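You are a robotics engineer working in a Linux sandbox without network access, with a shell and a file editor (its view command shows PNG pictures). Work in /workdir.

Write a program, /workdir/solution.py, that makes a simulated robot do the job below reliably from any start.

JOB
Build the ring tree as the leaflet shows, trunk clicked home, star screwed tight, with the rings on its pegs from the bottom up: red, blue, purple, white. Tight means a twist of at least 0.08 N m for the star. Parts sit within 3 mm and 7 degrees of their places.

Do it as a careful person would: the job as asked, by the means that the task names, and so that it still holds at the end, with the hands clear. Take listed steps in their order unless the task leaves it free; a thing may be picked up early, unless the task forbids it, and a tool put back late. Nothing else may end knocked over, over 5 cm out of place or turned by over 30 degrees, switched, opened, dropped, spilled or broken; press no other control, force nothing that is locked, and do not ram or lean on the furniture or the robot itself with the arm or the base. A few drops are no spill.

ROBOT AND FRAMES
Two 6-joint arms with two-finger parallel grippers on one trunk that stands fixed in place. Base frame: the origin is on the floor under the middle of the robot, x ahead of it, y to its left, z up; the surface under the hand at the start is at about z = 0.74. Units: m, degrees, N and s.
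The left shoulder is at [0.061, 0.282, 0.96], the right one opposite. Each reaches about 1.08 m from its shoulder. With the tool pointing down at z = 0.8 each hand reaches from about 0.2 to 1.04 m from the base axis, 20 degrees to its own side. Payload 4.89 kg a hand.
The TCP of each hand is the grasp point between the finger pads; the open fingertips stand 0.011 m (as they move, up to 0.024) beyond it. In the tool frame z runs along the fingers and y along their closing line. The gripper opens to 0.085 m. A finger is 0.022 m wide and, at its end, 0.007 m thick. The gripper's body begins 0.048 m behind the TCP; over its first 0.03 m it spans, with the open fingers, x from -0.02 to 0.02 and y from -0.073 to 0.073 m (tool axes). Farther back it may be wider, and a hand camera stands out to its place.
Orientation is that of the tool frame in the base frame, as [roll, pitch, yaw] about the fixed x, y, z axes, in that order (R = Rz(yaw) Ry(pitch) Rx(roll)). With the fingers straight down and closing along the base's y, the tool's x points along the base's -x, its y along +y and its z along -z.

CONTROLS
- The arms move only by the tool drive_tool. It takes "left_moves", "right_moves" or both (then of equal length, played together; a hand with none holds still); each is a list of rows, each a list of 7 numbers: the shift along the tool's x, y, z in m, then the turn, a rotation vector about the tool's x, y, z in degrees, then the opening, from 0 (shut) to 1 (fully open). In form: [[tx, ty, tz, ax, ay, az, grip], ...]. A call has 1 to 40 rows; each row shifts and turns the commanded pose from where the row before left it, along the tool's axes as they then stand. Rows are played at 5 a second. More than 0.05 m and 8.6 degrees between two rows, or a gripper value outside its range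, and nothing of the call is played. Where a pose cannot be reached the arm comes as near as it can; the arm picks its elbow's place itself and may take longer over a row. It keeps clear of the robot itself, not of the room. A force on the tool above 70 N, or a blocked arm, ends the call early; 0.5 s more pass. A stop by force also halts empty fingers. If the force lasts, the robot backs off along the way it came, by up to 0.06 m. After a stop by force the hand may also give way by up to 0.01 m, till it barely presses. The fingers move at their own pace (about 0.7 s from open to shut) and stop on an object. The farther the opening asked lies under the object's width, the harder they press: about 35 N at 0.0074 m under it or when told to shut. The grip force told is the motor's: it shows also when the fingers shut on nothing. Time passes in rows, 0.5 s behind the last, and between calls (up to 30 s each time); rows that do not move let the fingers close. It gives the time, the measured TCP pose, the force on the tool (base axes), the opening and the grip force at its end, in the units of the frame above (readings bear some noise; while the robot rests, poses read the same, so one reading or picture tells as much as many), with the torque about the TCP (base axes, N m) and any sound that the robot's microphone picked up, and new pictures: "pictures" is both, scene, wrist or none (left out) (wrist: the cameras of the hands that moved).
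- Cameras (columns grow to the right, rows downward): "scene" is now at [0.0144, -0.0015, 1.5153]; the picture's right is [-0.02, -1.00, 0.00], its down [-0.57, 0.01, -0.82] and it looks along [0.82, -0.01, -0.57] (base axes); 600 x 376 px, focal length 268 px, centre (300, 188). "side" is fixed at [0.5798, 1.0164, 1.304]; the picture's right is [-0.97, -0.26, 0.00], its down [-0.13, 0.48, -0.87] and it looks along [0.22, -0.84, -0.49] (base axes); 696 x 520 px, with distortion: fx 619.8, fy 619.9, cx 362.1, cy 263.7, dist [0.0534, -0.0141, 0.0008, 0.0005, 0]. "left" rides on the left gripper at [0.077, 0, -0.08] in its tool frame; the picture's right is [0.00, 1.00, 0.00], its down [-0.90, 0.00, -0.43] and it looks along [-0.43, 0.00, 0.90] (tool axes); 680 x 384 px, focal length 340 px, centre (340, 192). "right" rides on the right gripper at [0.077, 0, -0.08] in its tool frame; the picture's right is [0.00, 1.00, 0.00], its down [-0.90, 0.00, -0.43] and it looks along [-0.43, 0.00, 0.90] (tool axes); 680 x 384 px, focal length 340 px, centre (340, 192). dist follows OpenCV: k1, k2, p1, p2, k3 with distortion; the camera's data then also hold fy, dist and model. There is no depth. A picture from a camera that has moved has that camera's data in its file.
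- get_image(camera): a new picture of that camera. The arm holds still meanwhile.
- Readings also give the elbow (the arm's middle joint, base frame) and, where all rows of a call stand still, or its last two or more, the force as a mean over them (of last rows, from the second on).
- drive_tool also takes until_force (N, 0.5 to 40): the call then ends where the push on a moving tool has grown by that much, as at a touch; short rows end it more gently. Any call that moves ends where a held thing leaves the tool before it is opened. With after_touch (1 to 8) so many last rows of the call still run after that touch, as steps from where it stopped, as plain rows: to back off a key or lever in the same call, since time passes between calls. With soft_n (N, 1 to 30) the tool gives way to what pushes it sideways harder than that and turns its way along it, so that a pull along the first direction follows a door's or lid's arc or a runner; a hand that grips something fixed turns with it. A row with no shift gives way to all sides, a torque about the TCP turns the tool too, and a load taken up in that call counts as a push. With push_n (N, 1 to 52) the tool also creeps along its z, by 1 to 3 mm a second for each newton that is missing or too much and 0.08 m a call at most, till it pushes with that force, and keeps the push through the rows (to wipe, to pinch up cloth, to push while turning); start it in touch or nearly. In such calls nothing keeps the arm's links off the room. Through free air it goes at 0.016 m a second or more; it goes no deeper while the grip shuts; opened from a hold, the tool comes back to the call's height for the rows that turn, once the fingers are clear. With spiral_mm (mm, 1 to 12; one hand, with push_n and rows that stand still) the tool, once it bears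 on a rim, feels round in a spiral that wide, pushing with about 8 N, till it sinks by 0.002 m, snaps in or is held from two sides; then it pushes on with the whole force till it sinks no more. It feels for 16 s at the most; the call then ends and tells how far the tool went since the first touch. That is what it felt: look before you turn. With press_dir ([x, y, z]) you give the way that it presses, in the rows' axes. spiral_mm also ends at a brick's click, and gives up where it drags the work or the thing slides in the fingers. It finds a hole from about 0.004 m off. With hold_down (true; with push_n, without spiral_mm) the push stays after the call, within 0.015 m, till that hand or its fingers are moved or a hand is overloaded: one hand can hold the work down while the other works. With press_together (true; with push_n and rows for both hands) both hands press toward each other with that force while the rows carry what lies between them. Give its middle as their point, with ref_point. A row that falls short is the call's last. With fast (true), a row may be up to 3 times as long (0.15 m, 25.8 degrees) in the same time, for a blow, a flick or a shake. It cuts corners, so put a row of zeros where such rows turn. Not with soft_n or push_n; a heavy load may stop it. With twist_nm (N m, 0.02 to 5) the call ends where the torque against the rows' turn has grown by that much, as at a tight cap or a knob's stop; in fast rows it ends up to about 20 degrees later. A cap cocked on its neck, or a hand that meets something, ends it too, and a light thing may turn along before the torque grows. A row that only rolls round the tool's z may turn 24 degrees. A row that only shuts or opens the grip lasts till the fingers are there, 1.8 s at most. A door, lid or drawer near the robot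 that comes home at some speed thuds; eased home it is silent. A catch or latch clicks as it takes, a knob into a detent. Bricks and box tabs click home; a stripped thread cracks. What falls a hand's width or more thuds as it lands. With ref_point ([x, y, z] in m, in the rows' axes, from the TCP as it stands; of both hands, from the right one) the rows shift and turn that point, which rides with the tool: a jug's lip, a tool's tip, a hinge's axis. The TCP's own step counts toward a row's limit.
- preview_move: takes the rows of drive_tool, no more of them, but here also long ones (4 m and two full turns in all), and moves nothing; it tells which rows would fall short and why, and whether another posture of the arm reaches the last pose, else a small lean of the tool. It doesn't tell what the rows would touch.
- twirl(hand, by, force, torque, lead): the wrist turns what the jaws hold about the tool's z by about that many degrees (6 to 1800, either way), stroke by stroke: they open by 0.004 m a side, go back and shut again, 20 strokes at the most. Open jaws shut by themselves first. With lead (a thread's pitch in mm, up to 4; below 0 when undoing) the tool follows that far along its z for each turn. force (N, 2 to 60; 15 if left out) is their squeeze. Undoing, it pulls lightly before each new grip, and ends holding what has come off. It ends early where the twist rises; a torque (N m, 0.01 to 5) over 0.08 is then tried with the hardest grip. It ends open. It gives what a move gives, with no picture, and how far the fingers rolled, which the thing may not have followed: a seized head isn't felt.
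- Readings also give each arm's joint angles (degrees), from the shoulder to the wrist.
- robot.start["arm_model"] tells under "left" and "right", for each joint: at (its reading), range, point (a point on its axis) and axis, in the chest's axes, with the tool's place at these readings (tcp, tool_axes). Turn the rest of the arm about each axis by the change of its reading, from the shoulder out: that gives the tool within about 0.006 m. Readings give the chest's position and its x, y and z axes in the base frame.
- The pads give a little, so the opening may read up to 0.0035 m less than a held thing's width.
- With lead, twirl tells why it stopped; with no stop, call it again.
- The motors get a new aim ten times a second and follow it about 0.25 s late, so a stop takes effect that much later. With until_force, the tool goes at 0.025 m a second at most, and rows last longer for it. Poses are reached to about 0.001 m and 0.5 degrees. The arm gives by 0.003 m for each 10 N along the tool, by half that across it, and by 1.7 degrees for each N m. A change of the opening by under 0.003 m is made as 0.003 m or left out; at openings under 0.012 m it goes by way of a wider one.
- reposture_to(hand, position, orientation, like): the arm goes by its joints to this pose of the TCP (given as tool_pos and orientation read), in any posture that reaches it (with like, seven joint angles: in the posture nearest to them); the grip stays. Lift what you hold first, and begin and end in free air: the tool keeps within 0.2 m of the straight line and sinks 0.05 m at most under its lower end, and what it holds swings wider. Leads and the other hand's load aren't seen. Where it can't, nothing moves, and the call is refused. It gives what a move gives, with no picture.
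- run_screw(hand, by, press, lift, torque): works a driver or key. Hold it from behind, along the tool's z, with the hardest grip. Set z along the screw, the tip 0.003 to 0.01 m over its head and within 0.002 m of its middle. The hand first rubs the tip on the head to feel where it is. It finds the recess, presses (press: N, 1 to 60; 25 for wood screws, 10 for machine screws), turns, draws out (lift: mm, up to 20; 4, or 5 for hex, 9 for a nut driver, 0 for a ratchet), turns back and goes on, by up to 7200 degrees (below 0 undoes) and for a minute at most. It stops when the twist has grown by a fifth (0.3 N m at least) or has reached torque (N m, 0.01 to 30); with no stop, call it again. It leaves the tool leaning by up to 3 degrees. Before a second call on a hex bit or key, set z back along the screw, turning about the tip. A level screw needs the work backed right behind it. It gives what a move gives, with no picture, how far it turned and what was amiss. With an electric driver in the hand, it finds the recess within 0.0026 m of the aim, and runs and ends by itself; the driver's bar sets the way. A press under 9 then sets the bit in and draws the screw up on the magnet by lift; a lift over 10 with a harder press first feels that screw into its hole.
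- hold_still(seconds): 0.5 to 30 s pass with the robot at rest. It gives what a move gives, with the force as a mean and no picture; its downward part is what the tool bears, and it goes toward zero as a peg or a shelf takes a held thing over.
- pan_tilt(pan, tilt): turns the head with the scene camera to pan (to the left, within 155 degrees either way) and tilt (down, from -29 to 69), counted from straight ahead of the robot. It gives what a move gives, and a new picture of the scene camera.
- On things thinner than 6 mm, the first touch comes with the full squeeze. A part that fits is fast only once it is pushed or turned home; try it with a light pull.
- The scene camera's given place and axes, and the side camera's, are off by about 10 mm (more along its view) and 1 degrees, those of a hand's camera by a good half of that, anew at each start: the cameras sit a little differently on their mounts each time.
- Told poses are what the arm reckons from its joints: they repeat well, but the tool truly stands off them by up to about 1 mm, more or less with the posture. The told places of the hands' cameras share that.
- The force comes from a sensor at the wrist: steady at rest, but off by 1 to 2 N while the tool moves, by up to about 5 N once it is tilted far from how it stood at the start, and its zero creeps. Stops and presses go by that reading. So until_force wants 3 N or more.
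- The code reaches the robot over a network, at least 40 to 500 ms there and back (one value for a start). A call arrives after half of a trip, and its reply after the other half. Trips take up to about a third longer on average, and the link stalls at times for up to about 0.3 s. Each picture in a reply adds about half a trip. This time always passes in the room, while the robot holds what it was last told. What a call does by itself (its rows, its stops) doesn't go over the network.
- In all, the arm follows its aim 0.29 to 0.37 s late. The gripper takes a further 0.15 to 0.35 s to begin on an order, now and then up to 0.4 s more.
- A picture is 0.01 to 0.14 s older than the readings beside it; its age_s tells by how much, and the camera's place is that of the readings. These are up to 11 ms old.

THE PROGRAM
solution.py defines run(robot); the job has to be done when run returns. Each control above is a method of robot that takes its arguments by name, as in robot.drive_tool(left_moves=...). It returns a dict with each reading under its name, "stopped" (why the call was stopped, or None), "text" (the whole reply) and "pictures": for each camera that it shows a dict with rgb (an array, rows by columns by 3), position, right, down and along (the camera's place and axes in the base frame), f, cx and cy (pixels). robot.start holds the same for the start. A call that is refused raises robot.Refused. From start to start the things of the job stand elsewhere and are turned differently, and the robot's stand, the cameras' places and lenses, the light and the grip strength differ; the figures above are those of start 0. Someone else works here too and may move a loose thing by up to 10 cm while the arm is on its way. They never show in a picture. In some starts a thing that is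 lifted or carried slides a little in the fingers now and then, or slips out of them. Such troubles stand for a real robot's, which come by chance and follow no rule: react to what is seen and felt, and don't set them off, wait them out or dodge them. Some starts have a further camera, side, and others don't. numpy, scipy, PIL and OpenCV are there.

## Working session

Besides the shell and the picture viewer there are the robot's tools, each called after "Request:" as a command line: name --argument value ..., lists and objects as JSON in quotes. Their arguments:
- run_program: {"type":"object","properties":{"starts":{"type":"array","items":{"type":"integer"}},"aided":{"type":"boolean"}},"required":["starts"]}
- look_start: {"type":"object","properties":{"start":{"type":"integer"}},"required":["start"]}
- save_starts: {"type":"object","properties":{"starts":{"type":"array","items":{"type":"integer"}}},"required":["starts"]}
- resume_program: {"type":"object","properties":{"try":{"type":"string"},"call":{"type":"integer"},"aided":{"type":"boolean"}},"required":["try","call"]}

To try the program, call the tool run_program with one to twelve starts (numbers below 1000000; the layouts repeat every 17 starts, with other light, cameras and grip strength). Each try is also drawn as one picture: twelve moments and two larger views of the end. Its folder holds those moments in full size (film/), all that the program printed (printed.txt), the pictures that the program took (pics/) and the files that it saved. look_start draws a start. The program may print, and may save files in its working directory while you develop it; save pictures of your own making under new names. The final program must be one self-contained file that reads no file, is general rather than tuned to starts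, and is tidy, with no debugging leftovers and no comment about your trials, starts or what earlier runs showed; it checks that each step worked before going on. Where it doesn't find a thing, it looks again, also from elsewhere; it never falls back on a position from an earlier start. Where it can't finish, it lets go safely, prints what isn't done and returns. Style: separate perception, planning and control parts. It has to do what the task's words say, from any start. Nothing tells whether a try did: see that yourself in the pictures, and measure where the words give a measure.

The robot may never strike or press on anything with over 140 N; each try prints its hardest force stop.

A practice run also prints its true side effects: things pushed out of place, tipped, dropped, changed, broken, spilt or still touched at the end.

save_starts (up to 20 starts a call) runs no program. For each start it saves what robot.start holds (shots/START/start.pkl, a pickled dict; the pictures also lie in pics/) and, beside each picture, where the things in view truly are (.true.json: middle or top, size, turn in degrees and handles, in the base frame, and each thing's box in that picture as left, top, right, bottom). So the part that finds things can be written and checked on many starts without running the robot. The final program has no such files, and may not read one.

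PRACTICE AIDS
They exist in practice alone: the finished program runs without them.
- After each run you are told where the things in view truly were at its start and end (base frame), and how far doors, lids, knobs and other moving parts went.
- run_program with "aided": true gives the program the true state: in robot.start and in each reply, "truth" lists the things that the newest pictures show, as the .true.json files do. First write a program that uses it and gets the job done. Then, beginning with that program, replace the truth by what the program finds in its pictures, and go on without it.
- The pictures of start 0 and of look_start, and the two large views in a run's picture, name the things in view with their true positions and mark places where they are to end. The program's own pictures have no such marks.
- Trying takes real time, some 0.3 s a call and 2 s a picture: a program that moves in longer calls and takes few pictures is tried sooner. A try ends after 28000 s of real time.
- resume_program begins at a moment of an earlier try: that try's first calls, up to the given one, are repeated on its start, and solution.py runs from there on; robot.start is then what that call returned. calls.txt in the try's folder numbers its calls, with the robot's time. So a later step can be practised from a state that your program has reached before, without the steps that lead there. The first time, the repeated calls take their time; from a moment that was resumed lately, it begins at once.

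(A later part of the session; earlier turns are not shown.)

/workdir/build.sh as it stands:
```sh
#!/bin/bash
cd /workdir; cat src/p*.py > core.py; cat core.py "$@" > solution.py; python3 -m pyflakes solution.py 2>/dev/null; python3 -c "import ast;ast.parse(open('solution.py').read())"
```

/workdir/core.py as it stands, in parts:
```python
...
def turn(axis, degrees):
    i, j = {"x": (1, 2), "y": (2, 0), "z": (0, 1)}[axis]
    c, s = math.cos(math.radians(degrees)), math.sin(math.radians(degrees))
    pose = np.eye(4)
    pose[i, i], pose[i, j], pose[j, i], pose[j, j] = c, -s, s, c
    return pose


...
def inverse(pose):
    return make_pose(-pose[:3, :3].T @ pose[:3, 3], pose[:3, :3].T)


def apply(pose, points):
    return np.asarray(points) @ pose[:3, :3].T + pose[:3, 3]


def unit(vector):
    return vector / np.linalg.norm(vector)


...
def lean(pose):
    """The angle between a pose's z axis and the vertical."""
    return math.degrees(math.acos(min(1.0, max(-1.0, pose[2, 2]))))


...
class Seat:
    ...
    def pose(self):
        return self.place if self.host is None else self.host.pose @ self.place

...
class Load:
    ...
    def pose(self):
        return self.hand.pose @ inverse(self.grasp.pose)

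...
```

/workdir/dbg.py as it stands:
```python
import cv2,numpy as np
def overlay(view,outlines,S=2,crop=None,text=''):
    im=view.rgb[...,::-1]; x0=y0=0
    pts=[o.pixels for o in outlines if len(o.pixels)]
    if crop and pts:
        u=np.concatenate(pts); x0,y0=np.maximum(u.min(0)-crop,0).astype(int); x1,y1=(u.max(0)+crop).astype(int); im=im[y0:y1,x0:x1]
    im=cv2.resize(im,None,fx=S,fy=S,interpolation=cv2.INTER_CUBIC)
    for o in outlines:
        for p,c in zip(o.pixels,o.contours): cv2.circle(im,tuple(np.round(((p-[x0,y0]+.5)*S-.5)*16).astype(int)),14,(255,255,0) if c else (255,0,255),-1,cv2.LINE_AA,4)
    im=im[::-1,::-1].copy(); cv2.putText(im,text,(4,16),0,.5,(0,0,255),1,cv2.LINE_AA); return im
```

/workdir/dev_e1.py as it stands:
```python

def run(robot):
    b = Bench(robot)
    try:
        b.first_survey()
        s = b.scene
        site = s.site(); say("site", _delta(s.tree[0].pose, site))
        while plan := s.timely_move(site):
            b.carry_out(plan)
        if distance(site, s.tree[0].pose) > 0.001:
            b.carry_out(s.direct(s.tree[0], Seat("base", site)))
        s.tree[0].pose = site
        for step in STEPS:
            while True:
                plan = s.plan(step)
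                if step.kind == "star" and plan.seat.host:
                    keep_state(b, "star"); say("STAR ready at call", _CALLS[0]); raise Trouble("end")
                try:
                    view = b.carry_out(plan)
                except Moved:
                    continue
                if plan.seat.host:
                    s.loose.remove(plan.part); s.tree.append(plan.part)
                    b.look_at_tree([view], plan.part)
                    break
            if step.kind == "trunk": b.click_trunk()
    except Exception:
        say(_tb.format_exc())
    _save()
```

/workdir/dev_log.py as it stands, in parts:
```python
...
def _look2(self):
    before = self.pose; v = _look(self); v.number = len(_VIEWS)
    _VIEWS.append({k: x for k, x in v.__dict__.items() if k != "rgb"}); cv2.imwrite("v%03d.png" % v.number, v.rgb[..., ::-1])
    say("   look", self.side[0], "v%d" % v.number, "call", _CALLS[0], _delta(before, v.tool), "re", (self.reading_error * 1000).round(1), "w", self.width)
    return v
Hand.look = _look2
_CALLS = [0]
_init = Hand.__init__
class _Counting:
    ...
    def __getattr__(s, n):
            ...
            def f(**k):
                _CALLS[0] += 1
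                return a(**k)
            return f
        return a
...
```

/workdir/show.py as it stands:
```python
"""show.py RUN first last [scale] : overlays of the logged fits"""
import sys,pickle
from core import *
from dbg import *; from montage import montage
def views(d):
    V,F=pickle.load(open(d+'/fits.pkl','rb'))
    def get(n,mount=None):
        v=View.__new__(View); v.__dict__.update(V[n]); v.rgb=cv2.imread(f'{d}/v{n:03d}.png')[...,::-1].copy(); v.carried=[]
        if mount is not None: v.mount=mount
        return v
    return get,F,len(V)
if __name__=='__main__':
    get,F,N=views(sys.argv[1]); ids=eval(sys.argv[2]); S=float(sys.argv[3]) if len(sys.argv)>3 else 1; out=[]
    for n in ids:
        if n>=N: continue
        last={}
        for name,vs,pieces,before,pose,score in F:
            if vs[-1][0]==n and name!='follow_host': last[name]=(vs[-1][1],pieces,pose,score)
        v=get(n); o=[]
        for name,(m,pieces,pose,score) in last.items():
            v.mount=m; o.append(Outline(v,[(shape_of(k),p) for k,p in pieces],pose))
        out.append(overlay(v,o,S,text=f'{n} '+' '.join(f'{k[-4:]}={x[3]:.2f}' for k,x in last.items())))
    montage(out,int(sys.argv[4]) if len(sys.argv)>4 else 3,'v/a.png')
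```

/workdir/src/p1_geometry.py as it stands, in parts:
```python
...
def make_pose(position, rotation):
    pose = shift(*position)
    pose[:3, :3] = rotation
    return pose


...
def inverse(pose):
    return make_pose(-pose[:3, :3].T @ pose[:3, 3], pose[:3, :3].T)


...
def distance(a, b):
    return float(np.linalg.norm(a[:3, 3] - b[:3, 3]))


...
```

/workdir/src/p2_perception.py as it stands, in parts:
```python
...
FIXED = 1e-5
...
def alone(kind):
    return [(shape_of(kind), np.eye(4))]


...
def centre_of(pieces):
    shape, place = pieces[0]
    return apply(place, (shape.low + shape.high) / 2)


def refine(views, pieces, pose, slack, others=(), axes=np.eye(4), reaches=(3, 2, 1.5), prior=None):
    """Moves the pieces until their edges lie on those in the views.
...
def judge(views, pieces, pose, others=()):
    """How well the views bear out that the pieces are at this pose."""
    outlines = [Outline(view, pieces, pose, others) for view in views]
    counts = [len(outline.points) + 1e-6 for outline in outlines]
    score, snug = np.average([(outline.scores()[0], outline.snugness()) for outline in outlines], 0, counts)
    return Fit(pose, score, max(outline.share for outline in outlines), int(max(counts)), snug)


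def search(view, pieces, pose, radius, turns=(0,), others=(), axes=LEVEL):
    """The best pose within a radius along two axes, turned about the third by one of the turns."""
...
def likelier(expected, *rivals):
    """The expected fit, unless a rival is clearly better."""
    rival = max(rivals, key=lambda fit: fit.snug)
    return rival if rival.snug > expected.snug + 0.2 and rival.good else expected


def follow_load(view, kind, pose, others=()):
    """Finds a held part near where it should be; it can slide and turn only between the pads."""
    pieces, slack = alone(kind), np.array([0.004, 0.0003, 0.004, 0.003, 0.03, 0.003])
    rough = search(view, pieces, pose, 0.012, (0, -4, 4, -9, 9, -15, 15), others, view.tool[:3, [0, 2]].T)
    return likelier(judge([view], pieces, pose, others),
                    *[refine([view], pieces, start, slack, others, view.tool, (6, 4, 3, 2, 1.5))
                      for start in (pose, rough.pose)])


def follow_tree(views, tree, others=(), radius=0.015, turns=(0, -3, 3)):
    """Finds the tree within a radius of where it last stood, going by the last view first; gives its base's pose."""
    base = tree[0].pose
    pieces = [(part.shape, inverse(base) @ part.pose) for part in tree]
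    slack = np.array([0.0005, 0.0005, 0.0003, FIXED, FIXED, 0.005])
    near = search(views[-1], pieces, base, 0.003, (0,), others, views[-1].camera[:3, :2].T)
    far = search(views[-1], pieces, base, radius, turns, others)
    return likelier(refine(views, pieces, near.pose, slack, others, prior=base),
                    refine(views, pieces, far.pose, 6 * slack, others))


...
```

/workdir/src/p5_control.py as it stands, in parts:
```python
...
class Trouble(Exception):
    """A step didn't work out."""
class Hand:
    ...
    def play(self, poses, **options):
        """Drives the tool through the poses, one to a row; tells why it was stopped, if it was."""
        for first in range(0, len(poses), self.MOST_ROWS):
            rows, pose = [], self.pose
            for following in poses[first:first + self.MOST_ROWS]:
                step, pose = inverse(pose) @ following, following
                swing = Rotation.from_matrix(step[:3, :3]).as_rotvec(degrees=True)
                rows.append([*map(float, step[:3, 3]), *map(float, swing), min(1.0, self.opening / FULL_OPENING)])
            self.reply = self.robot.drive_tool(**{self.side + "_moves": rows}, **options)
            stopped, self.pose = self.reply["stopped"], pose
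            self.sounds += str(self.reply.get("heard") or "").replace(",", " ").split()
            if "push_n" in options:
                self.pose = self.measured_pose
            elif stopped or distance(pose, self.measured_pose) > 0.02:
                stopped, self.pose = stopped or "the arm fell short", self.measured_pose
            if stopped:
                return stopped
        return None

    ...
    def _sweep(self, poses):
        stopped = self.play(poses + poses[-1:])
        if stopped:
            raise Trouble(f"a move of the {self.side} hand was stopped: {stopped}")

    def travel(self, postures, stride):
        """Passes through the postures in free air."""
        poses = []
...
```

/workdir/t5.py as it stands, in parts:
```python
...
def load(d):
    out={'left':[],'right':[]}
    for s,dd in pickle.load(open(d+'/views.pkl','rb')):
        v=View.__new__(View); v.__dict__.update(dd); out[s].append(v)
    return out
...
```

View /workdir/v/a.png

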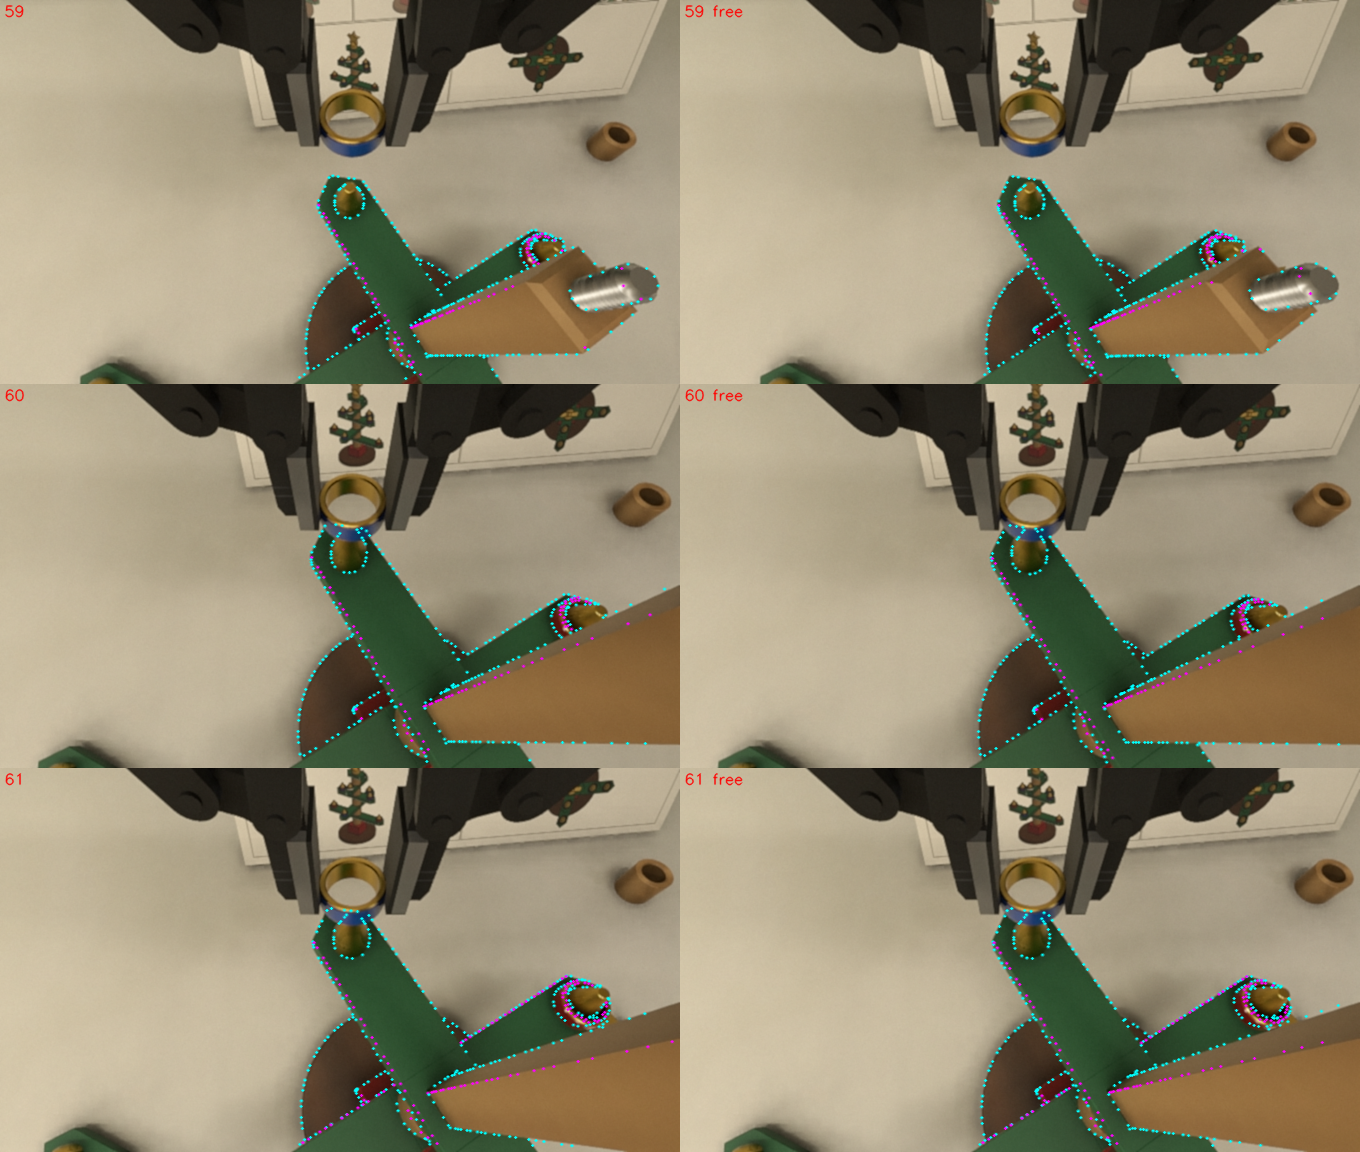

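```bash
cd /workdir && python3 - <<'EOF'
p='src/p1_geometry.py'; s=open(p).read()
s=s.replace("    return make_pose(-pose[:3, :3].T @ pose[:3, 3], pose[:3, :3].T)","    return np.linalg.inv(pose)")
open(p,'w').write(s)
p='src/p5_control.py'; s=open(p).read()
s=s.replace('''            if "push_n" in options:
                self.pose = self.measured_pose
            elif stopped or distance(pose, self.measured_pose) > 0.02:
                stopped, self.pose = stopped or "the arm fell short", self.measured_pose
''','''            if distance(pose, self.measured_pose) > 0.025 and "push_n" not in options:
                stopped = stopped or "the arm fell short"
            if stopped or "push_n" in options or "soft_n" in options:
                self.pose = self.measured_pose
''')
s=s.replace('''            raise Trouble(f"a move of the {self.side} hand was stopped: {stopped}")
''','''            raise Trouble(f"a move of the {self.side} hand was stopped: {stopped}")
        if distance(self.pose, self.measured_pose) > 0.002:
            self.pose = self.measured_pose
''')
open(p,'w').write(s)
p='dev_log.py'; s=open(p).read()
s=s.replace('''                _CALLS[0] += 1
                return a(**k)''','''                _CALLS[0] += 1
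                _LAST[0] = a(**k)
                return _LAST[0]''').replace("_CALLS = [0]","_CALLS, _LAST = [0], [None]")
s=s.replace("v.number = len(_VIEWS)\n","v.number = len(_VIEWS); v.truth = _LAST[0].get('truth')\n")
open(p,'w').write(s)
EOF
./build.sh dev_log.py dev_e1.py
```

```text
(no output)
```

Request:
run_program --starts '[1]' --aided true

```text
start 1: the program ran to its end; ended at 414 s after 167 calls; force stops 0; side effects: none; picture: runs/014_start1/film.png
truly, at the start (base frame, m): tree base middle [0.764, 0.247, 0.765], turned 28.0 degrees; wooden bead middle [0.631, -0.054, 0.753], turned 154.0 degrees; longest bough middle [0.919, 0.395, 0.757], turned 77.0 degrees; red ring middle [0.881, 0.032, 0.745], turned -42.0 degrees; red ring middle [0.737, -0.129, 0.745], turned 146.0 degrees; wooden bead middle [0.905, 0.23, 0.753], turned -74.0 degrees; long bough middle [0.719, 0.548, 0.757], turned -9.0 degrees; blue ring middle [0.63, -0.171, 0.745], turned 123.0 degrees; blue ring middle [0.716, 0.044, 0.745], turned 167.0 degrees; wooden bead middle [0.942, 0.004, 0.753], turned 174.0 degrees; medium bough middle [0.553, 0.351, 0.757], turned -101.0 degrees; purple ring middle [0.747, -0.005, 0.745], turned 109.0 degrees; purple ring middle [0.749, -0.061, 0.745], turned -1.0 degrees; wooden bead middle [0.632, 0.106, 0.753], turned 52.0 degrees; short bough middle [0.726, 0.433, 0.757], turned 64.0 degrees; white ring middle [0.563, 0.228, 0.745], turned -35.0 degrees
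truly, at the end (base frame, m): tree base middle [0.764, 0.247, 0.765], turned 28.0 degrees; wooden bead middle [0.631, -0.054, 0.753], turned 154.0 degrees; longest bough middle [0.764, 0.247, 0.833], turned 119.0 degrees; red ring middle [0.718, 0.333, 0.833], turned -74.0 degrees; red ring middle [0.811, 0.162, 0.833], turned 179.0 degrees; wooden bead middle [0.764, 0.247, 0.803], turned -29.0 degrees; long bough middle [0.765, 0.247, 0.871], turned 29.0 degrees; blue ring middle [0.554, -0.186, 0.745], turned 94.0 degrees; blue ring middle [0.697, 0.21, 0.871], turned 178.0 degrees; wooden bead middle [0.942, 0.004, 0.753], turned 174.0 degrees; medium bough middle [0.553, 0.351, 0.757], turned -101.0 degrees; purple ring middle [0.747, -0.005, 0.745], turned 109.0 degrees; purple ring middle [0.749, -0.061, 0.745], turned -1.0 degrees; wooden bead middle [0.764, 0.247, 0.841], turned 72.0 degrees; short bough middle [0.726, 0.433, 0.757], turned 64.0 degrees; white ring middle [0.563, 0.228, 0.745], turned -35.0 degrees
```

```bash
cd /workdir && cut -c1-190 runs/014_start1/log.txt | grep -v "look . v\|follow_tree\|play l 2 \|follow_bough" | tail -72 | grep -v "^    \|File"; python3 - <<'EOF'
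import pickle
V,F=pickle.load(open('/workdir/runs/014_start1/fits.pkl','rb'))
print(V[21]['truth'][:2] if V[21]['truth'] else None)
EOF
```

```text
 111.3    play l 18 {'until_force': 6.0} stop: None off [-0.  -0.3  0.9] z 0.1337 F [-2.7  0.7  1.2] Tz -0.260 j6 32 w 0.014 
 113.7    play l 7 {'until_force': 6.0} stop: None off [-0.1 -0.6  2.7] z 0.1195 F [-3.1  1.2  5.5] Tz -0.230 j6 32 w 0.014 
 128.2    play l 13 {'until_force': 4} stop: row 12 (left hand): TOUCH off [0.8 0.3 5.6] z 0.2779 F [-0.2 -0.2  2. ] Tz 0.010 j6 2 w 0.0 
 131.1    play l 10 {'push_n': 20} stop: None off [ 0.2 -0.4 -0.8] z 0.2771 F [-0.1 -0.9 20.4] Tz 0.020 j6 2 w 0.0 
 133.9    play l 10 {'push_n': 30} stop: None off [-0.8  0.1 -0.6] z 0.2765 F [-4.5  0.6 30.1] Tz 0.010 j6 2 w 0.0 {'heard': 'snap'}
 135.5 PICK bead [0.905 0.23 ] left tilt 40 cam low at [-0.008  0.     0.031] cost 0.7 to trunk call 51
 140.3    locate bead v [19] sc 0.80 sn 0.71 n 97 d(mm)=[ 0.4 -0.4 -0.6] r=[ 0. -0.  0.]
 145.1    play l 11 {'until_force': 6.0} stop: None off [-0.2 -0.7 -0.2] z 0.0302 F [-1.9 -1.4 -1.1] Tz 0.270 j6 -44 w 0.0496 
 153.7    follow_load bead v [21] sc 0.58 sn 0.42 n 86 d(mm)=[0. 0. 0.] r=[0. 0. 0.]
 156.5    follow_load bead v [22] sc 0.63 sn 0.46 n 86 d(mm)=[0. 0. 0.] r=[0. 0. 0.]
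 161.7    play l 19 {'until_force': 6.0} stop: None off [-0.4 -0.2 -0.6] z 0.2648 F [-3.  -0.3  0. ] Tz 0.060 j6 2 w 0.0316 
 170.9    play l 24 {'until_force': 6.0} stop: None off [-0.2 -0.2  1.1] z 0.0805 F [-2.6 -0.7  2.5] Tz 0.100 j6 2 w 0.0316 
 175.0 PICK longest bough [0.92  0.394] left tilt 15 cam low at [-0.059  0.     0.028] cost 1.7 to trunk call 66
 182.1    locate longest bough v [24] sc 0.78 sn 0.63 n 282 d(mm)=[-0.5 -0.2 -0.4] r=[ 0.  -0.   0.1]
 186.8    play l 11 {'until_force': 6.0} stop: None off [ 0.4  0.1 -1. ] z 0.0266 F [ 0.  -0.4 -0.6] Tz 0.050 j6 -119 w 0.0468 
 195.5    follow_load longest bough v [26] sc 0.77 sn 0.74 n 183 d(mm)=[ 0.  -0.3 -4.1] r=[ 2.5  1.4 -0.1]
 198.3    follow_load longest bough v [27] sc 0.79 sn 0.71 n 183 d(mm)=[0. 0. 0.] r=[0. 0. 0.]
 203.7    play l 18 {'until_force': 6.0} stop: None off [-0.1 -0.2  0.5] z 0.2629 F [-1. -1. -1.] Tz 0.090 j6 -68 w 0.03 
 211.8    play l 22 {'until_force': 6.0} stop: None off [-0.5 -0.2  0.8] z 0.1032 F [-1.  -1.1 -1. ] Tz 0.120 j6 -68 w 0.03 
 215.7 PICK red ring [0.882 0.031] left tilt 28 cam low at [-0.005  0.     0.029] cost 0.6 to longest bough call 81
 222.8    locate ring v [29] sc 0.88 sn 0.57 n 119 d(mm)=[0.3 0.3 0.2] r=[ 0. -0. -0.]
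 227.6    play l 11 {'until_force': 6.0} stop: None off [0.5 0.5 0.3] z 0.0289 F [-2.   0.1  1.1] Tz -0.080 j6 50 w 0.0412 
 238.6    follow_load ring v [31] sc 0.71 sn 0.43 n 107 d(mm)=[0. 0. 0.] r=[0. 0. 0.]
 241.5    follow_load ring v [32] sc 0.72 sn 0.43 n 107 d(mm)=[0. 0. 0.] r=[0. 0. 0.]
 247.0    play l 18 {'until_force': 6.0} stop: None off [ 0.2 -0.2  1. ] z 0.1208 F [-1.8 -0.4  0.2] Tz 0.070 j6 -6 w 0.0248 
 248.8    play l 5 {'until_force': 6.0} stop: None off [-0.   0.   0.2] z 0.1140 F [-2.1 -0.4 -0.2] Tz 0.060 j6 -6 w 0.0248 
 252.7 PICK red ring [ 0.737 -0.13 ] left tilt 0 cam low at [-0.     0.     0.026] cost 0.0 to longest bough call 96
 258.7    locate ring v [34] sc 0.83 sn 0.47 n 128 d(mm)=[0.7 0.6 0.1] r=[-0. -0.  0.]
 263.4    play l 11 {'until_force': 6.0} stop: None off [ 0.4 -0.4  0.5] z 0.0271 F [ 0.1 -0.5  0.1] Tz 0.020 j6 1 w 0.0416 
 271.7    follow_load ring v [36] sc 0.71 sn 0.61 n 102 d(mm)=[0. 0. 0.] r=[0. 0. 0.]
 274.6    follow_load ring v [37] sc 0.84 sn 0.75 n 104 d(mm)=[-0.6  0.   0.5] r=[-0.1 -2.1 -0. ]
 277.3    follow_load ring v [38] sc 0.83 sn 0.71 n 104 d(mm)=[0. 0. 0.] r=[0. 0. 0.]
 282.9    play l 18 {'until_force': 6.0} stop: None off [-1. -0. -0.] z 0.1161 F [ 0.2 -0.4  0.4] Tz 0.020 j6 7 w 0.0232 
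 284.8    play l 5 {'until_force': 6.0} stop: None off [-0.9 -0.2 -0.3] z 0.1098 F [-0.7 -0.8  0.3] Tz 0.020 j6 7 w 0.0232 
 288.6 PICK bead [0.632 0.106] left tilt 40 cam low at [-0.008  0.     0.031] cost 0.7 to trunk call 113
 293.1    locate bead v [40] sc 0.84 sn 0.63 n 97 d(mm)=[ 1.2 -0.8 -0.1] r=[-0. -0. -0.]
 297.8    play l 11 {'until_force': 6.0} stop: None off [ 0.5  0.6 -0.3] z 0.0298 F [-2.7 -1.   0.2] Tz 0.220 j6 -3 w 0.0504 
 306.1    follow_load bead v [42] sc 0.60 sn 0.56 n 83 d(mm)=[ 0.2 -0.   0.3] r=[0.  0.8 0. ]
 308.9    follow_load bead v [43] sc 0.68 sn 0.47 n 83 d(mm)=[0. 0. 0.] r=[0. 0. 0.]
 311.2    follow_load bead v [44] sc 0.67 sn 0.51 n 83 d(mm)=[0. 0. 0.] r=[0. 0. 0.]
 316.5    play l 18 {'until_force': 6.0} stop: None off [ 0.1  0.2 -0.1] z 0.2640 F [-3.1 -0.5  0.3] Tz 0.090 j6 2 w 0.0316 
 324.2    play l 21 {'until_force': 6.0} stop: None off [0.4 0.3 1.6] z 0.1177 F [-3.  -0.2  3.8] Tz 0.070 j6 2 w 0.0316 
 328.3 PICK long bough [0.72  0.548] left tilt 40 cam low at [-0.008  0.     0.027] cost 0.8 to trunk call 130
 333.7    locate long bough v [46] sc 0.87 sn 0.87 n 157 d(mm)=[ 0.6 -0.1 -0.8] r=[ 0.   0.  -0.1]
 338.5    play l 11 {'until_force': 6.0} stop: None off [ 0.1 -1.  -0.1] z 0.0269 F [-3.  -0.6 -0.2] Tz 0.120 j6 -34 w 0.0468 
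 347.7    follow_load long bough v [48] sc 0.57 sn 0.62 n 137 d(mm)=[-0.3 -0.2 -0.2] r=[ 0.  -0.1 -0.2]
 350.5    follow_load long bough v [49] sc 0.57 sn 0.61 n 137 d(mm)=[0. 0. 0.] r=[0. 0. 0.]
 355.9    play l 18 {'until_force': 6.0} stop: None off [-0.2 -0.2 -0.6] z 0.2608 F [-2.6  0.2  0.2] Tz -0.100 j6 33 w 0.03 
 362.4    play l 18 {'until_force': 6.0} stop: None off [-0.2 -0.1  1.2] z 0.1406 F [-3.6  0.8  3.6] Tz -0.210 j6 33 w 0.03 
 366.3 PICK blue ring [0.716 0.044] left tilt 0 cam low at [-0.     0.     0.026] cost 0.0 to long bough call 145
 371.6    locate ring v [51] sc 0.73 sn 0.44 n 128 d(mm)=[0.2 0.2 0.1] r=[-0. -0.  0.]
 376.3    play l 11 {'until_force': 6.0} stop: None off [ 0.4 -0.1  0.4] z 0.0266 F [-0.7 -0.5  0. ] Tz 0.010 j6 5 w 0.0412 
 383.8    follow_load ring v [53] sc 0.68 sn 0.42 n 104 d(mm)=[0. 0. 0.] r=[0. 0. 0.]
 386.8    follow_load ring v [54] sc 0.63 sn 0.38 n 104 d(mm)=[0. 0. 0.] r=[0. 0. 0.]
 392.3    play l 18 {'until_force': 6.0} stop: None off [ 0.1 -0.4 -0. ] z 0.1560 F [-0.3 -0.8 -0.3] Tz 0.040 j6 5 w 0.0228 
 394.1    play l 5 {'until_force': 6.0} stop: None off [-0.1 -0.1 -0.3] z 0.1497 F [-0.7 -0.8  0.3] Tz 0.020 j6 5 w 0.0228 
 398.4 PICK blue ring [ 0.63  -0.173] left tilt 0 cam low at [-0.     0.     0.026] cost 0.0 to long bough call 160
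 403.1    locate ring v [56] sc 0.84 sn 0.46 n 128 d(mm)=[1.2 0.9 0.1] r=[ 0.  0. -0.]
 407.9    play l 11 {'until_force': 6.0} stop: None off [-0.2 -0.5  0.6] z 0.0273 F [-0.4 -0.7  0.6] Tz 0.020 j6 7 w 0.0412 
 414.1 TROUBLE the fingers missed the blue ring
 414.1 Traceback (most recent call last):
<run_path>.Trouble: the fingers missed the blue ring

[{'name': 'tree base', 'centre': [0.764, 0.247, 0.765], 'size': [0.14, 0.14, 0.05], 'yaw': 28.0, 'tilt': 0, 'foot_top_z': [0.74, 0.79]}, {'name': 'wooden bead', 'centre': [0.631, -0.054, 0.753], 'size': [0.03, 0.03, 0.026], 'yaw': 154.0, 'tilt': 0, 'foot_top_z': [0.74, 0.766]}]
```

```bash
cd /workdir && cat > t13.py <<'EOF'
from show import *
np.set_printoptions(precision=1,suppress=True,linewidth=200,floatmode='fixed')
for run in sys.argv[1:]:
    get,F,N=views(run); prev=None
    for name,vs,pieces,before,pose,score in F:
        if name=='locate': prev=(vs[0][0]+1,pose); first=None; continue
        if name!='follow_load': continue
        kind=pieces[0][0]; n=vs[0][0]; v=get(n)
        todo=[]
        if first is None:
            first=inverse(v.tool)@before; todo.append(get(prev[0])); print(kind,'tilt %.0f'%(180-lean(v.tool)))
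        for w in todo+[v]:
            start=w.tool@first
            f0=judge([w],alone(kind),start)
            f=refine([w],alone(kind),start,np.array([0.004, 0.0003, 0.004, 0.003, 0.03, 0.003]),(),w.tool,(6,4,3,2,1.5))
            c=centre_of(alone(kind)); d=w.tool[:3,:3].T@(apply(f.pose,c)-apply(start,c))*1000
            r=w.tool[:3,:3].T@Rotation.from_matrix(f.pose[:3,:3]@start[:3,:3].T).as_rotvec(degrees=True)
            ray=unit(apply(inverse(w.tool),apply(start,c))-w.mount[:3,3])
            tr=''
            if getattr(w,'truth',None):
                t=min(w.truth,key=lambda t:np.linalg.norm(t['centre']-apply(start,c))); e=t['centre']-apply(start,c)
                if np.linalg.norm(e)<.02: tr='truth %s'%(w.tool[:3,:3].T@e*1000)
            print('   v%d'%w.number,'snug %.2f->%.2f'%(f0.snug,f.snug),'d',d,'along %.1f'%(d@ray),'r',r,tr)
EOF
python3 t13.py runs/014_start1; python3 t13.py runs/013_start1 | head -42
```

```text
trunk tilt 9
   v13 snug 0.49->0.63 d [-1.2  0.1  0.7] along 1.4 r [ 0.1  0.7 -0.1] 
   v14 snug 0.63->0.71 d [-0.9  0.1 -0.2] along 0.6 r [ 0.1  0.6 -0.1] 
   v15 snug 0.74->0.91 d [-1.2 -0.0  3.7] along 3.3 r [ 0.1  0.4 -0.1] 
   v16 snug 0.66->0.82 d [-1.6 -0.0  3.6] along 3.5 r [ 0.1  0.7 -0.1] 
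bead tilt 40
   v20 snug 0.47->0.52 d [-0.1  0.0 -0.1] along -0.0 r [-0.0 -0.1  0.0] truth [ 0.4  0.3 -1.3]
   v21 snug 0.42->0.51 d [-0.3  0.0  0.1] along 0.3 r [-0.0  0.1  0.0] truth [ 1.1  0.3 -1.4]
   v22 snug 0.46->0.57 d [-0.4 -0.0  0.1] along 0.3 r [ 0.0 -0.1 -0.0] truth [ 0.8  0.1 -1.3]
longest bough tilt 15
   v25 snug 0.49->0.55 d [-0.2  0.0  0.7] along 0.6 r [0.0 0.0 0.0] truth [ 0.4 -0.8 -0.6]
   v26 snug 0.26->0.74 d [ 0.0 -0.1  4.3] along 2.6 r [0.1 2.8 0.1] truth [1.2 0.3 3.0]
   v27 snug 0.28->0.70 d [ 0.1 -0.1  4.3] along 2.6 r [0.0 2.8 0.1] truth [1.1 0.2 2.5]
ring tilt 28
   v30 snug 0.33->0.42 d [-2.1 -0.0  3.7] along 4.2 r [ 0.0  0.7 -0.0] truth [ 0.7  0.7 -0.3]
   v31 snug 0.43->0.53 d [-0.1  0.0  0.7] along 0.7 r [ 0.0  0.3 -0.0] truth [ 0.5  0.2 -0.5]
   v32 snug 0.43->0.52 d [ 0.5  0.0 -0.3] along -0.5 r [-0.0  1.1  0.0] truth [ 0.9  0.1 -0.2]
ring tilt 0
   v35 snug 0.53->0.65 d [ 1.3  0.1 -1.4] along -1.9 r [-0.0 -0.5 -0.0] truth [ 0.5 -0.0  0.4]
   v36 snug 0.61->0.79 d [ 0.5  0.0 -0.3] along -0.5 r [-0.0 -1.9  0.0] truth [0.4 0.3 1.1]
   v37 snug 0.56->0.76 d [ 1.0  0.0 -0.9] along -1.3 r [-0.0 -1.6  0.0] truth [0.7 0.4 0.1]
   v38 snug 0.55->0.75 d [ 0.9  0.0 -0.8] along -1.2 r [-0.0 -1.6  0.0] truth [-0.2  1.1  0.7]
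bead tilt 40
   v41 snug 0.24->0.47 d [-0.1  0.0 -0.6] along -0.4 r [ 0.0 -0.2 -0.0] truth [ 0.7  0.1 -1.9]
   v42 snug 0.31->0.54 d [-0.4  0.0 -0.1] along 0.2 r [ 0.0  0.7 -0.0] truth [ 0.6  0.4 -1.7]
   v43 snug 0.26->0.56 d [-0.4  0.0 -0.4] along -0.1 r [-0.0 -0.4  0.0] truth [ 0.6  0.7 -1.3]
   v44 snug 0.28->0.56 d [-0.4  0.0 -0.4] along -0.1 r [ 0.0 -0.5 -0.0] truth [ 1.2  0.6 -1.9]
long bough tilt 40
   v47 snug 0.40->0.60 d [ 0.5 -0.1 -0.1] along -0.4 r [ 0.2 -0.1  0.2] truth [ 0.4  0.2 -1.1]
   v48 snug 0.42->0.62 d [ 0.4 -0.1 -0.1] along -0.3 r [ 0.2 -0.1  0.2] truth [ 0.5  0.9 -1.3]
   v49 snug 0.41->0.62 d [ 0.4 -0.1 -0.1] along -0.3 r [ 0.2 -0.1  0.2] truth [ 0.5  0.7 -1.4]
ring tilt 0
   v52 snug 0.50->0.63 d [ 1.5  0.1 -1.8] along -2.3 r [ 0.0 -0.6  0.0] truth [ 0.6  0.3 -0.0]
   v53 snug 0.55->0.72 d [ 1.9  0.2 -2.1] along -2.9 r [-0.0  0.5  0.0] truth [ 0.2  0.1 -0.4]
   v54 snug 0.49->0.71 d [ 2.5  0.1 -3.0] along -3.9 r [-0.0 -0.1 -0.0] truth [0.9 0.1 0.6]
trunk tilt 9
   v13 snug 0.24->0.58 d [ 0.7  0.2 -0.4] along -0.8 r [-0.1 -0.8  0.1] 
   v14 snug 0.51->0.74 d [ 0.2  0.2 -1.2] along -0.9 r [-0.1 -0.2  0.1] 
   v15 snug 0.66->0.93 d [-0.4 -0.0  2.7] along 2.0 r [-0.1 -0.1  0.1] 
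   v16 snug 0.62->0.83 d [-0.4  0.0  2.4] along 1.8 r [-0.1 -0.1  0.1] 
bead tilt 40
   v20 snug 0.40->0.48 d [-0.1  0.0 -0.2] along -0.1 r [-0.0 -0.2  0.0] 
   v21 snug 0.40->0.52 d [-0.5 -0.0  0.3] along 0.5 r [-0.0  0.7  0.0] 
   v22 snug 0.43->0.58 d [-0.4 -0.0  0.1] along 0.4 r [ 0.0 -0.1 -0.0] 
longest bough tilt 15
   v25 snug 0.35->0.53 d [0.2 0.2 1.4] along 0.7 r [-0.0  0.5 -0.2] 
   v26 snug 0.50->0.72 d [0.1 0.2 1.2] along 0.7 r [-0.0  0.2 -0.2] 
   v27 snug 0.51->0.71 d [0.2 0.2 1.3] along 0.7 r [-0.0  0.3 -0.2] 
   v28 snug 0.52->0.72 d [0.2 0.2 1.3] along 0.7 r [-0.0  0.3 -0.2] 
   v29 snug 0.52->0.71 d [0.1 0.2 1.3] along 0.7 r [-0.0  0.3 -0.2] 
ring tilt 15
   v32 snug 0.47->0.50 d [ 0.9  0.2 -1.0] along -1.3 r [ 0.0 -0.3 -0.0] 
   v33 snug 0.47->0.57 d [ 0.4  0.1 -0.3] along -0.5 r [ 0.0 -1.7 -0.0] 
   v34 snug 0.49->0.60 d [ 0.4  0.1 -0.1] along -0.3 r [ 0.0 -1.8 -0.0] 
ring tilt 0
   v37 snug 0.30->0.63 d [ 1.6  0.1 -1.1] along -1.9 r [ 0.0 -0.5 -0.0] 
   v38 snug 0.35->0.78 d [ 0.9  0.0 -0.1] along -0.7 r [-0.0 -1.7  0.0] 
   v39 snug 0.32->0.76 d [ 1.7  0.0 -1.1] along -1.9 r [ 0.0 -1.2  0.0] 
bead tilt 40
   v42 snug 0.17->0.42 d [-0.3 -0.0 -0.9] along -0.5 r [ 0.0  0.0 -0.0] 
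   v43 snug 0.26->0.55 d [-1.0 -0.1  0.1] along 0.6 r [-0.0  0.7  0.0] 
   v44 snug 0.22->0.59 d [-0.8 -0.0 -0.5] along 0.0 r [-0.0 -0.3  0.0] 
   v45 snug 0.22->0.55 d [-0.8 -0.0 -0.5] along 0.1 r [-0.0 -0.1  0.0] 
long bough tilt 40
   v48 snug 0.41->0.62 d [ 0.7 -0.1 -0.2] along -0.6 r [-0.0 -0.1 -0.1] 
   v49 snug 0.42->0.63 d [ 0.7 -0.1 -0.2] along -0.6 r [-0.0 -0.2 -0.1] 
   v50 snug 0.42->0.62 d [ 0.7 -0.1 -0.2] along -0.6 r [-0.0 -0.2 -0.1] 
ring tilt 1
   v53 snug 0.54->0.66 d [ 1.3  0.1 -1.9] along -2.3 r [ 0.0 -0.4 -0.0] 
   v54 snug 0.10->0.70 d [ 1.4  0.1 -4.2] along -4.1 r [0.0 0.4 0.0] 
   v55 snug 0.10->0.75 d [ 2.0  0.1 -5.1] along -5.3 r [ 0.0 -0.1  0.0] 
ring tilt 0
   v58 snug 0.43->0.61 d [ 1.6  0.1 -1.5] along -2.2 r [ 0.0 -0.2  0.0] 
   v59 snug 0.54->0.73 d [ 1.2  0.0 -1.0] along -1.6 r [ 0.0 -1.4  0.0] 
   v60 snug 0.47->0.71 d [ 1.1  0.0 -0.8] along -1.3 r [ 0.0 -1.3  0.0] 
   v61 snug 0.50->0.73 d [ 1.8  0.1 -1.7] along -2.5 r [ 0.0 -1.1  0.0] 
```

```bash
cd /workdir && python3 - <<'EOF'
p='src/p2_perception.py'; s=open(p).read()
a=s.index("def follow_load("); b=s.index("def follow_tree(")
s=s[:a]+'''def follow_load(view, kind, pose, others=()):
    """Finds a held part near where it should be; it can slide and turn only between the pads.

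    One picture tells its distance poorly, so that is kept unless the part has clearly slid.
    """
    pieces, slack = alone(kind), np.array([0.004, 0.0003, 0.004, 0.003, 0.03, 0.003])
    sight = apply(inverse(view.tool) @ pose, centre_of(pieces)) - view.mount[:3, 3]
    facing = view.tool @ turn("y", math.degrees(math.atan2(sight[0], sight[2])))
    rough = search(view, pieces, pose, 0.012, (0, -4, 4, -9, 9, -15, 15), others, view.tool[:3, [0, 2]].T)
    return likelier(refine([view], pieces, pose, np.array([0.0002, 0.0001, FIXED, 0.001, 0.002, 0.001]), others, facing),
                    *[refine([view], pieces, start, slack, others, view.tool, (6, 4, 3, 2, 1.5))
                      for start in (pose, rough.pose)])


'''+s[b:]
open(p,'w').write(s)
EOF
./build.sh; cat > t14.py <<'EOF'
from show import *
np.set_printoptions(precision=1,suppress=True,linewidth=200,floatmode='fixed')
for run in sys.argv[1:]:
    get,F,N=views(run); prev=None
    for name,vs,pieces,before,pose,score in F:
        if name=='locate': first=None; continue
        if name!='follow_load': continue
        kind=pieces[0][0]; w=get(vs[0][0])
        if first is None: first=cur=inverse(w.tool)@before; print('\n',kind,end=': ')
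        f=follow_load(w,kind,w.tool@cur); cur=inverse(w.tool)@f.pose
        c=centre_of(alone(kind)); d=(apply(cur,c)-apply(first,c))*1000
        print('v%d %.2f'%(w.number,f.snug),d[[0,2]],'%.1f'%Rotation.from_matrix(cur[:3,:3]@first[:3,:3].T).as_rotvec(degrees=True)[1],end=' | ')
EOF
python3 t14.py runs/014_start1 runs/013_start1
```

```text
 trunk: v14 0.70 [-0.1 -0.1] -0.1 | v15 0.80 [-0.1 -0.1] -0.1 | v16 0.72 [-0.1 -0.2] -0.2 | 
 bead: v21 0.50 [-0.2 -0.1] -0.0 | v22 0.55 [-0.2 -0.1] -0.0 | 
 longest bough: v26 0.74 [0.0 4.3] 2.8 | v27 0.70 [0.0 4.3] 2.8 | 
 ring: v31 0.51 [0.2 0.1] 0.0 | v32 0.49 [0.2 0.2] 0.0 | 
 ring: v36 0.65 [0.1 0.1] -0.0 | v37 0.59 [0.1 0.1] -0.1 | v38 0.60 [0.2 0.1] -0.1 | 
 bead: v42 0.51 [-0.3 -0.2] 0.0 | v43 0.54 [-0.5 -0.3] 0.0 | v44 0.54 [-0.5 -0.3] -0.0 | 
 long bough: v48 0.51 [-0.0 -0.0] 0.1 | v49 0.53 [-0.1 -0.0] 0.1 | 
 ring: v53 0.61 [0.1 0.1] -0.0 | v54 0.72 [ 2.5 -3.1] -0.0 | 
 trunk: v14 0.70 [-0.1 -0.1] -0.1 | v15 0.87 [-0.1 -0.1] -0.1 | v16 0.79 [-0.1 -0.1] -0.2 | 
 bead: v21 0.48 [-0.2 -0.1] 0.0 | v22 0.56 [-0.2 -0.2] 0.0 | 
 longest bough: v26 0.56 [0.1 0.1] -0.0 | v27 0.60 [0.1 0.2] -0.0 | v28 0.63 [0.2 0.2] -0.1 | v29 0.62 [0.2 0.3] -0.1 | 
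 ring: v33 0.48 [0.1 0.0] -0.0 | v34 0.53 [0.2 0.1] -0.1 | 
 ring: v38 0.64 [0.4 0.3] -0.0 | v39 0.59 [0.4 0.3] -0.1 | 
 bead: v43 0.46 [-0.5 -0.4] 0.1 | v44 0.57 [-0.7 -0.5] 0.0 | v45 0.55 [-0.7 -0.5] 0.0 | 
 long bough: v49 0.60 [0.2 0.2] -0.1 | v50 0.59 [0.3 0.2] -0.1 | 
 ring: v54 0.70 [ 1.5 -4.3] 0.5 | v55 0.68 [ 1.4 -4.3] 0.5 | 
 ring: v59 0.59 [0.1 0.1] -0.0 | v60 0.59 [0.3 0.2] -0.0 | v61 0.56 [0.3 0.2] -0.1 | 
```

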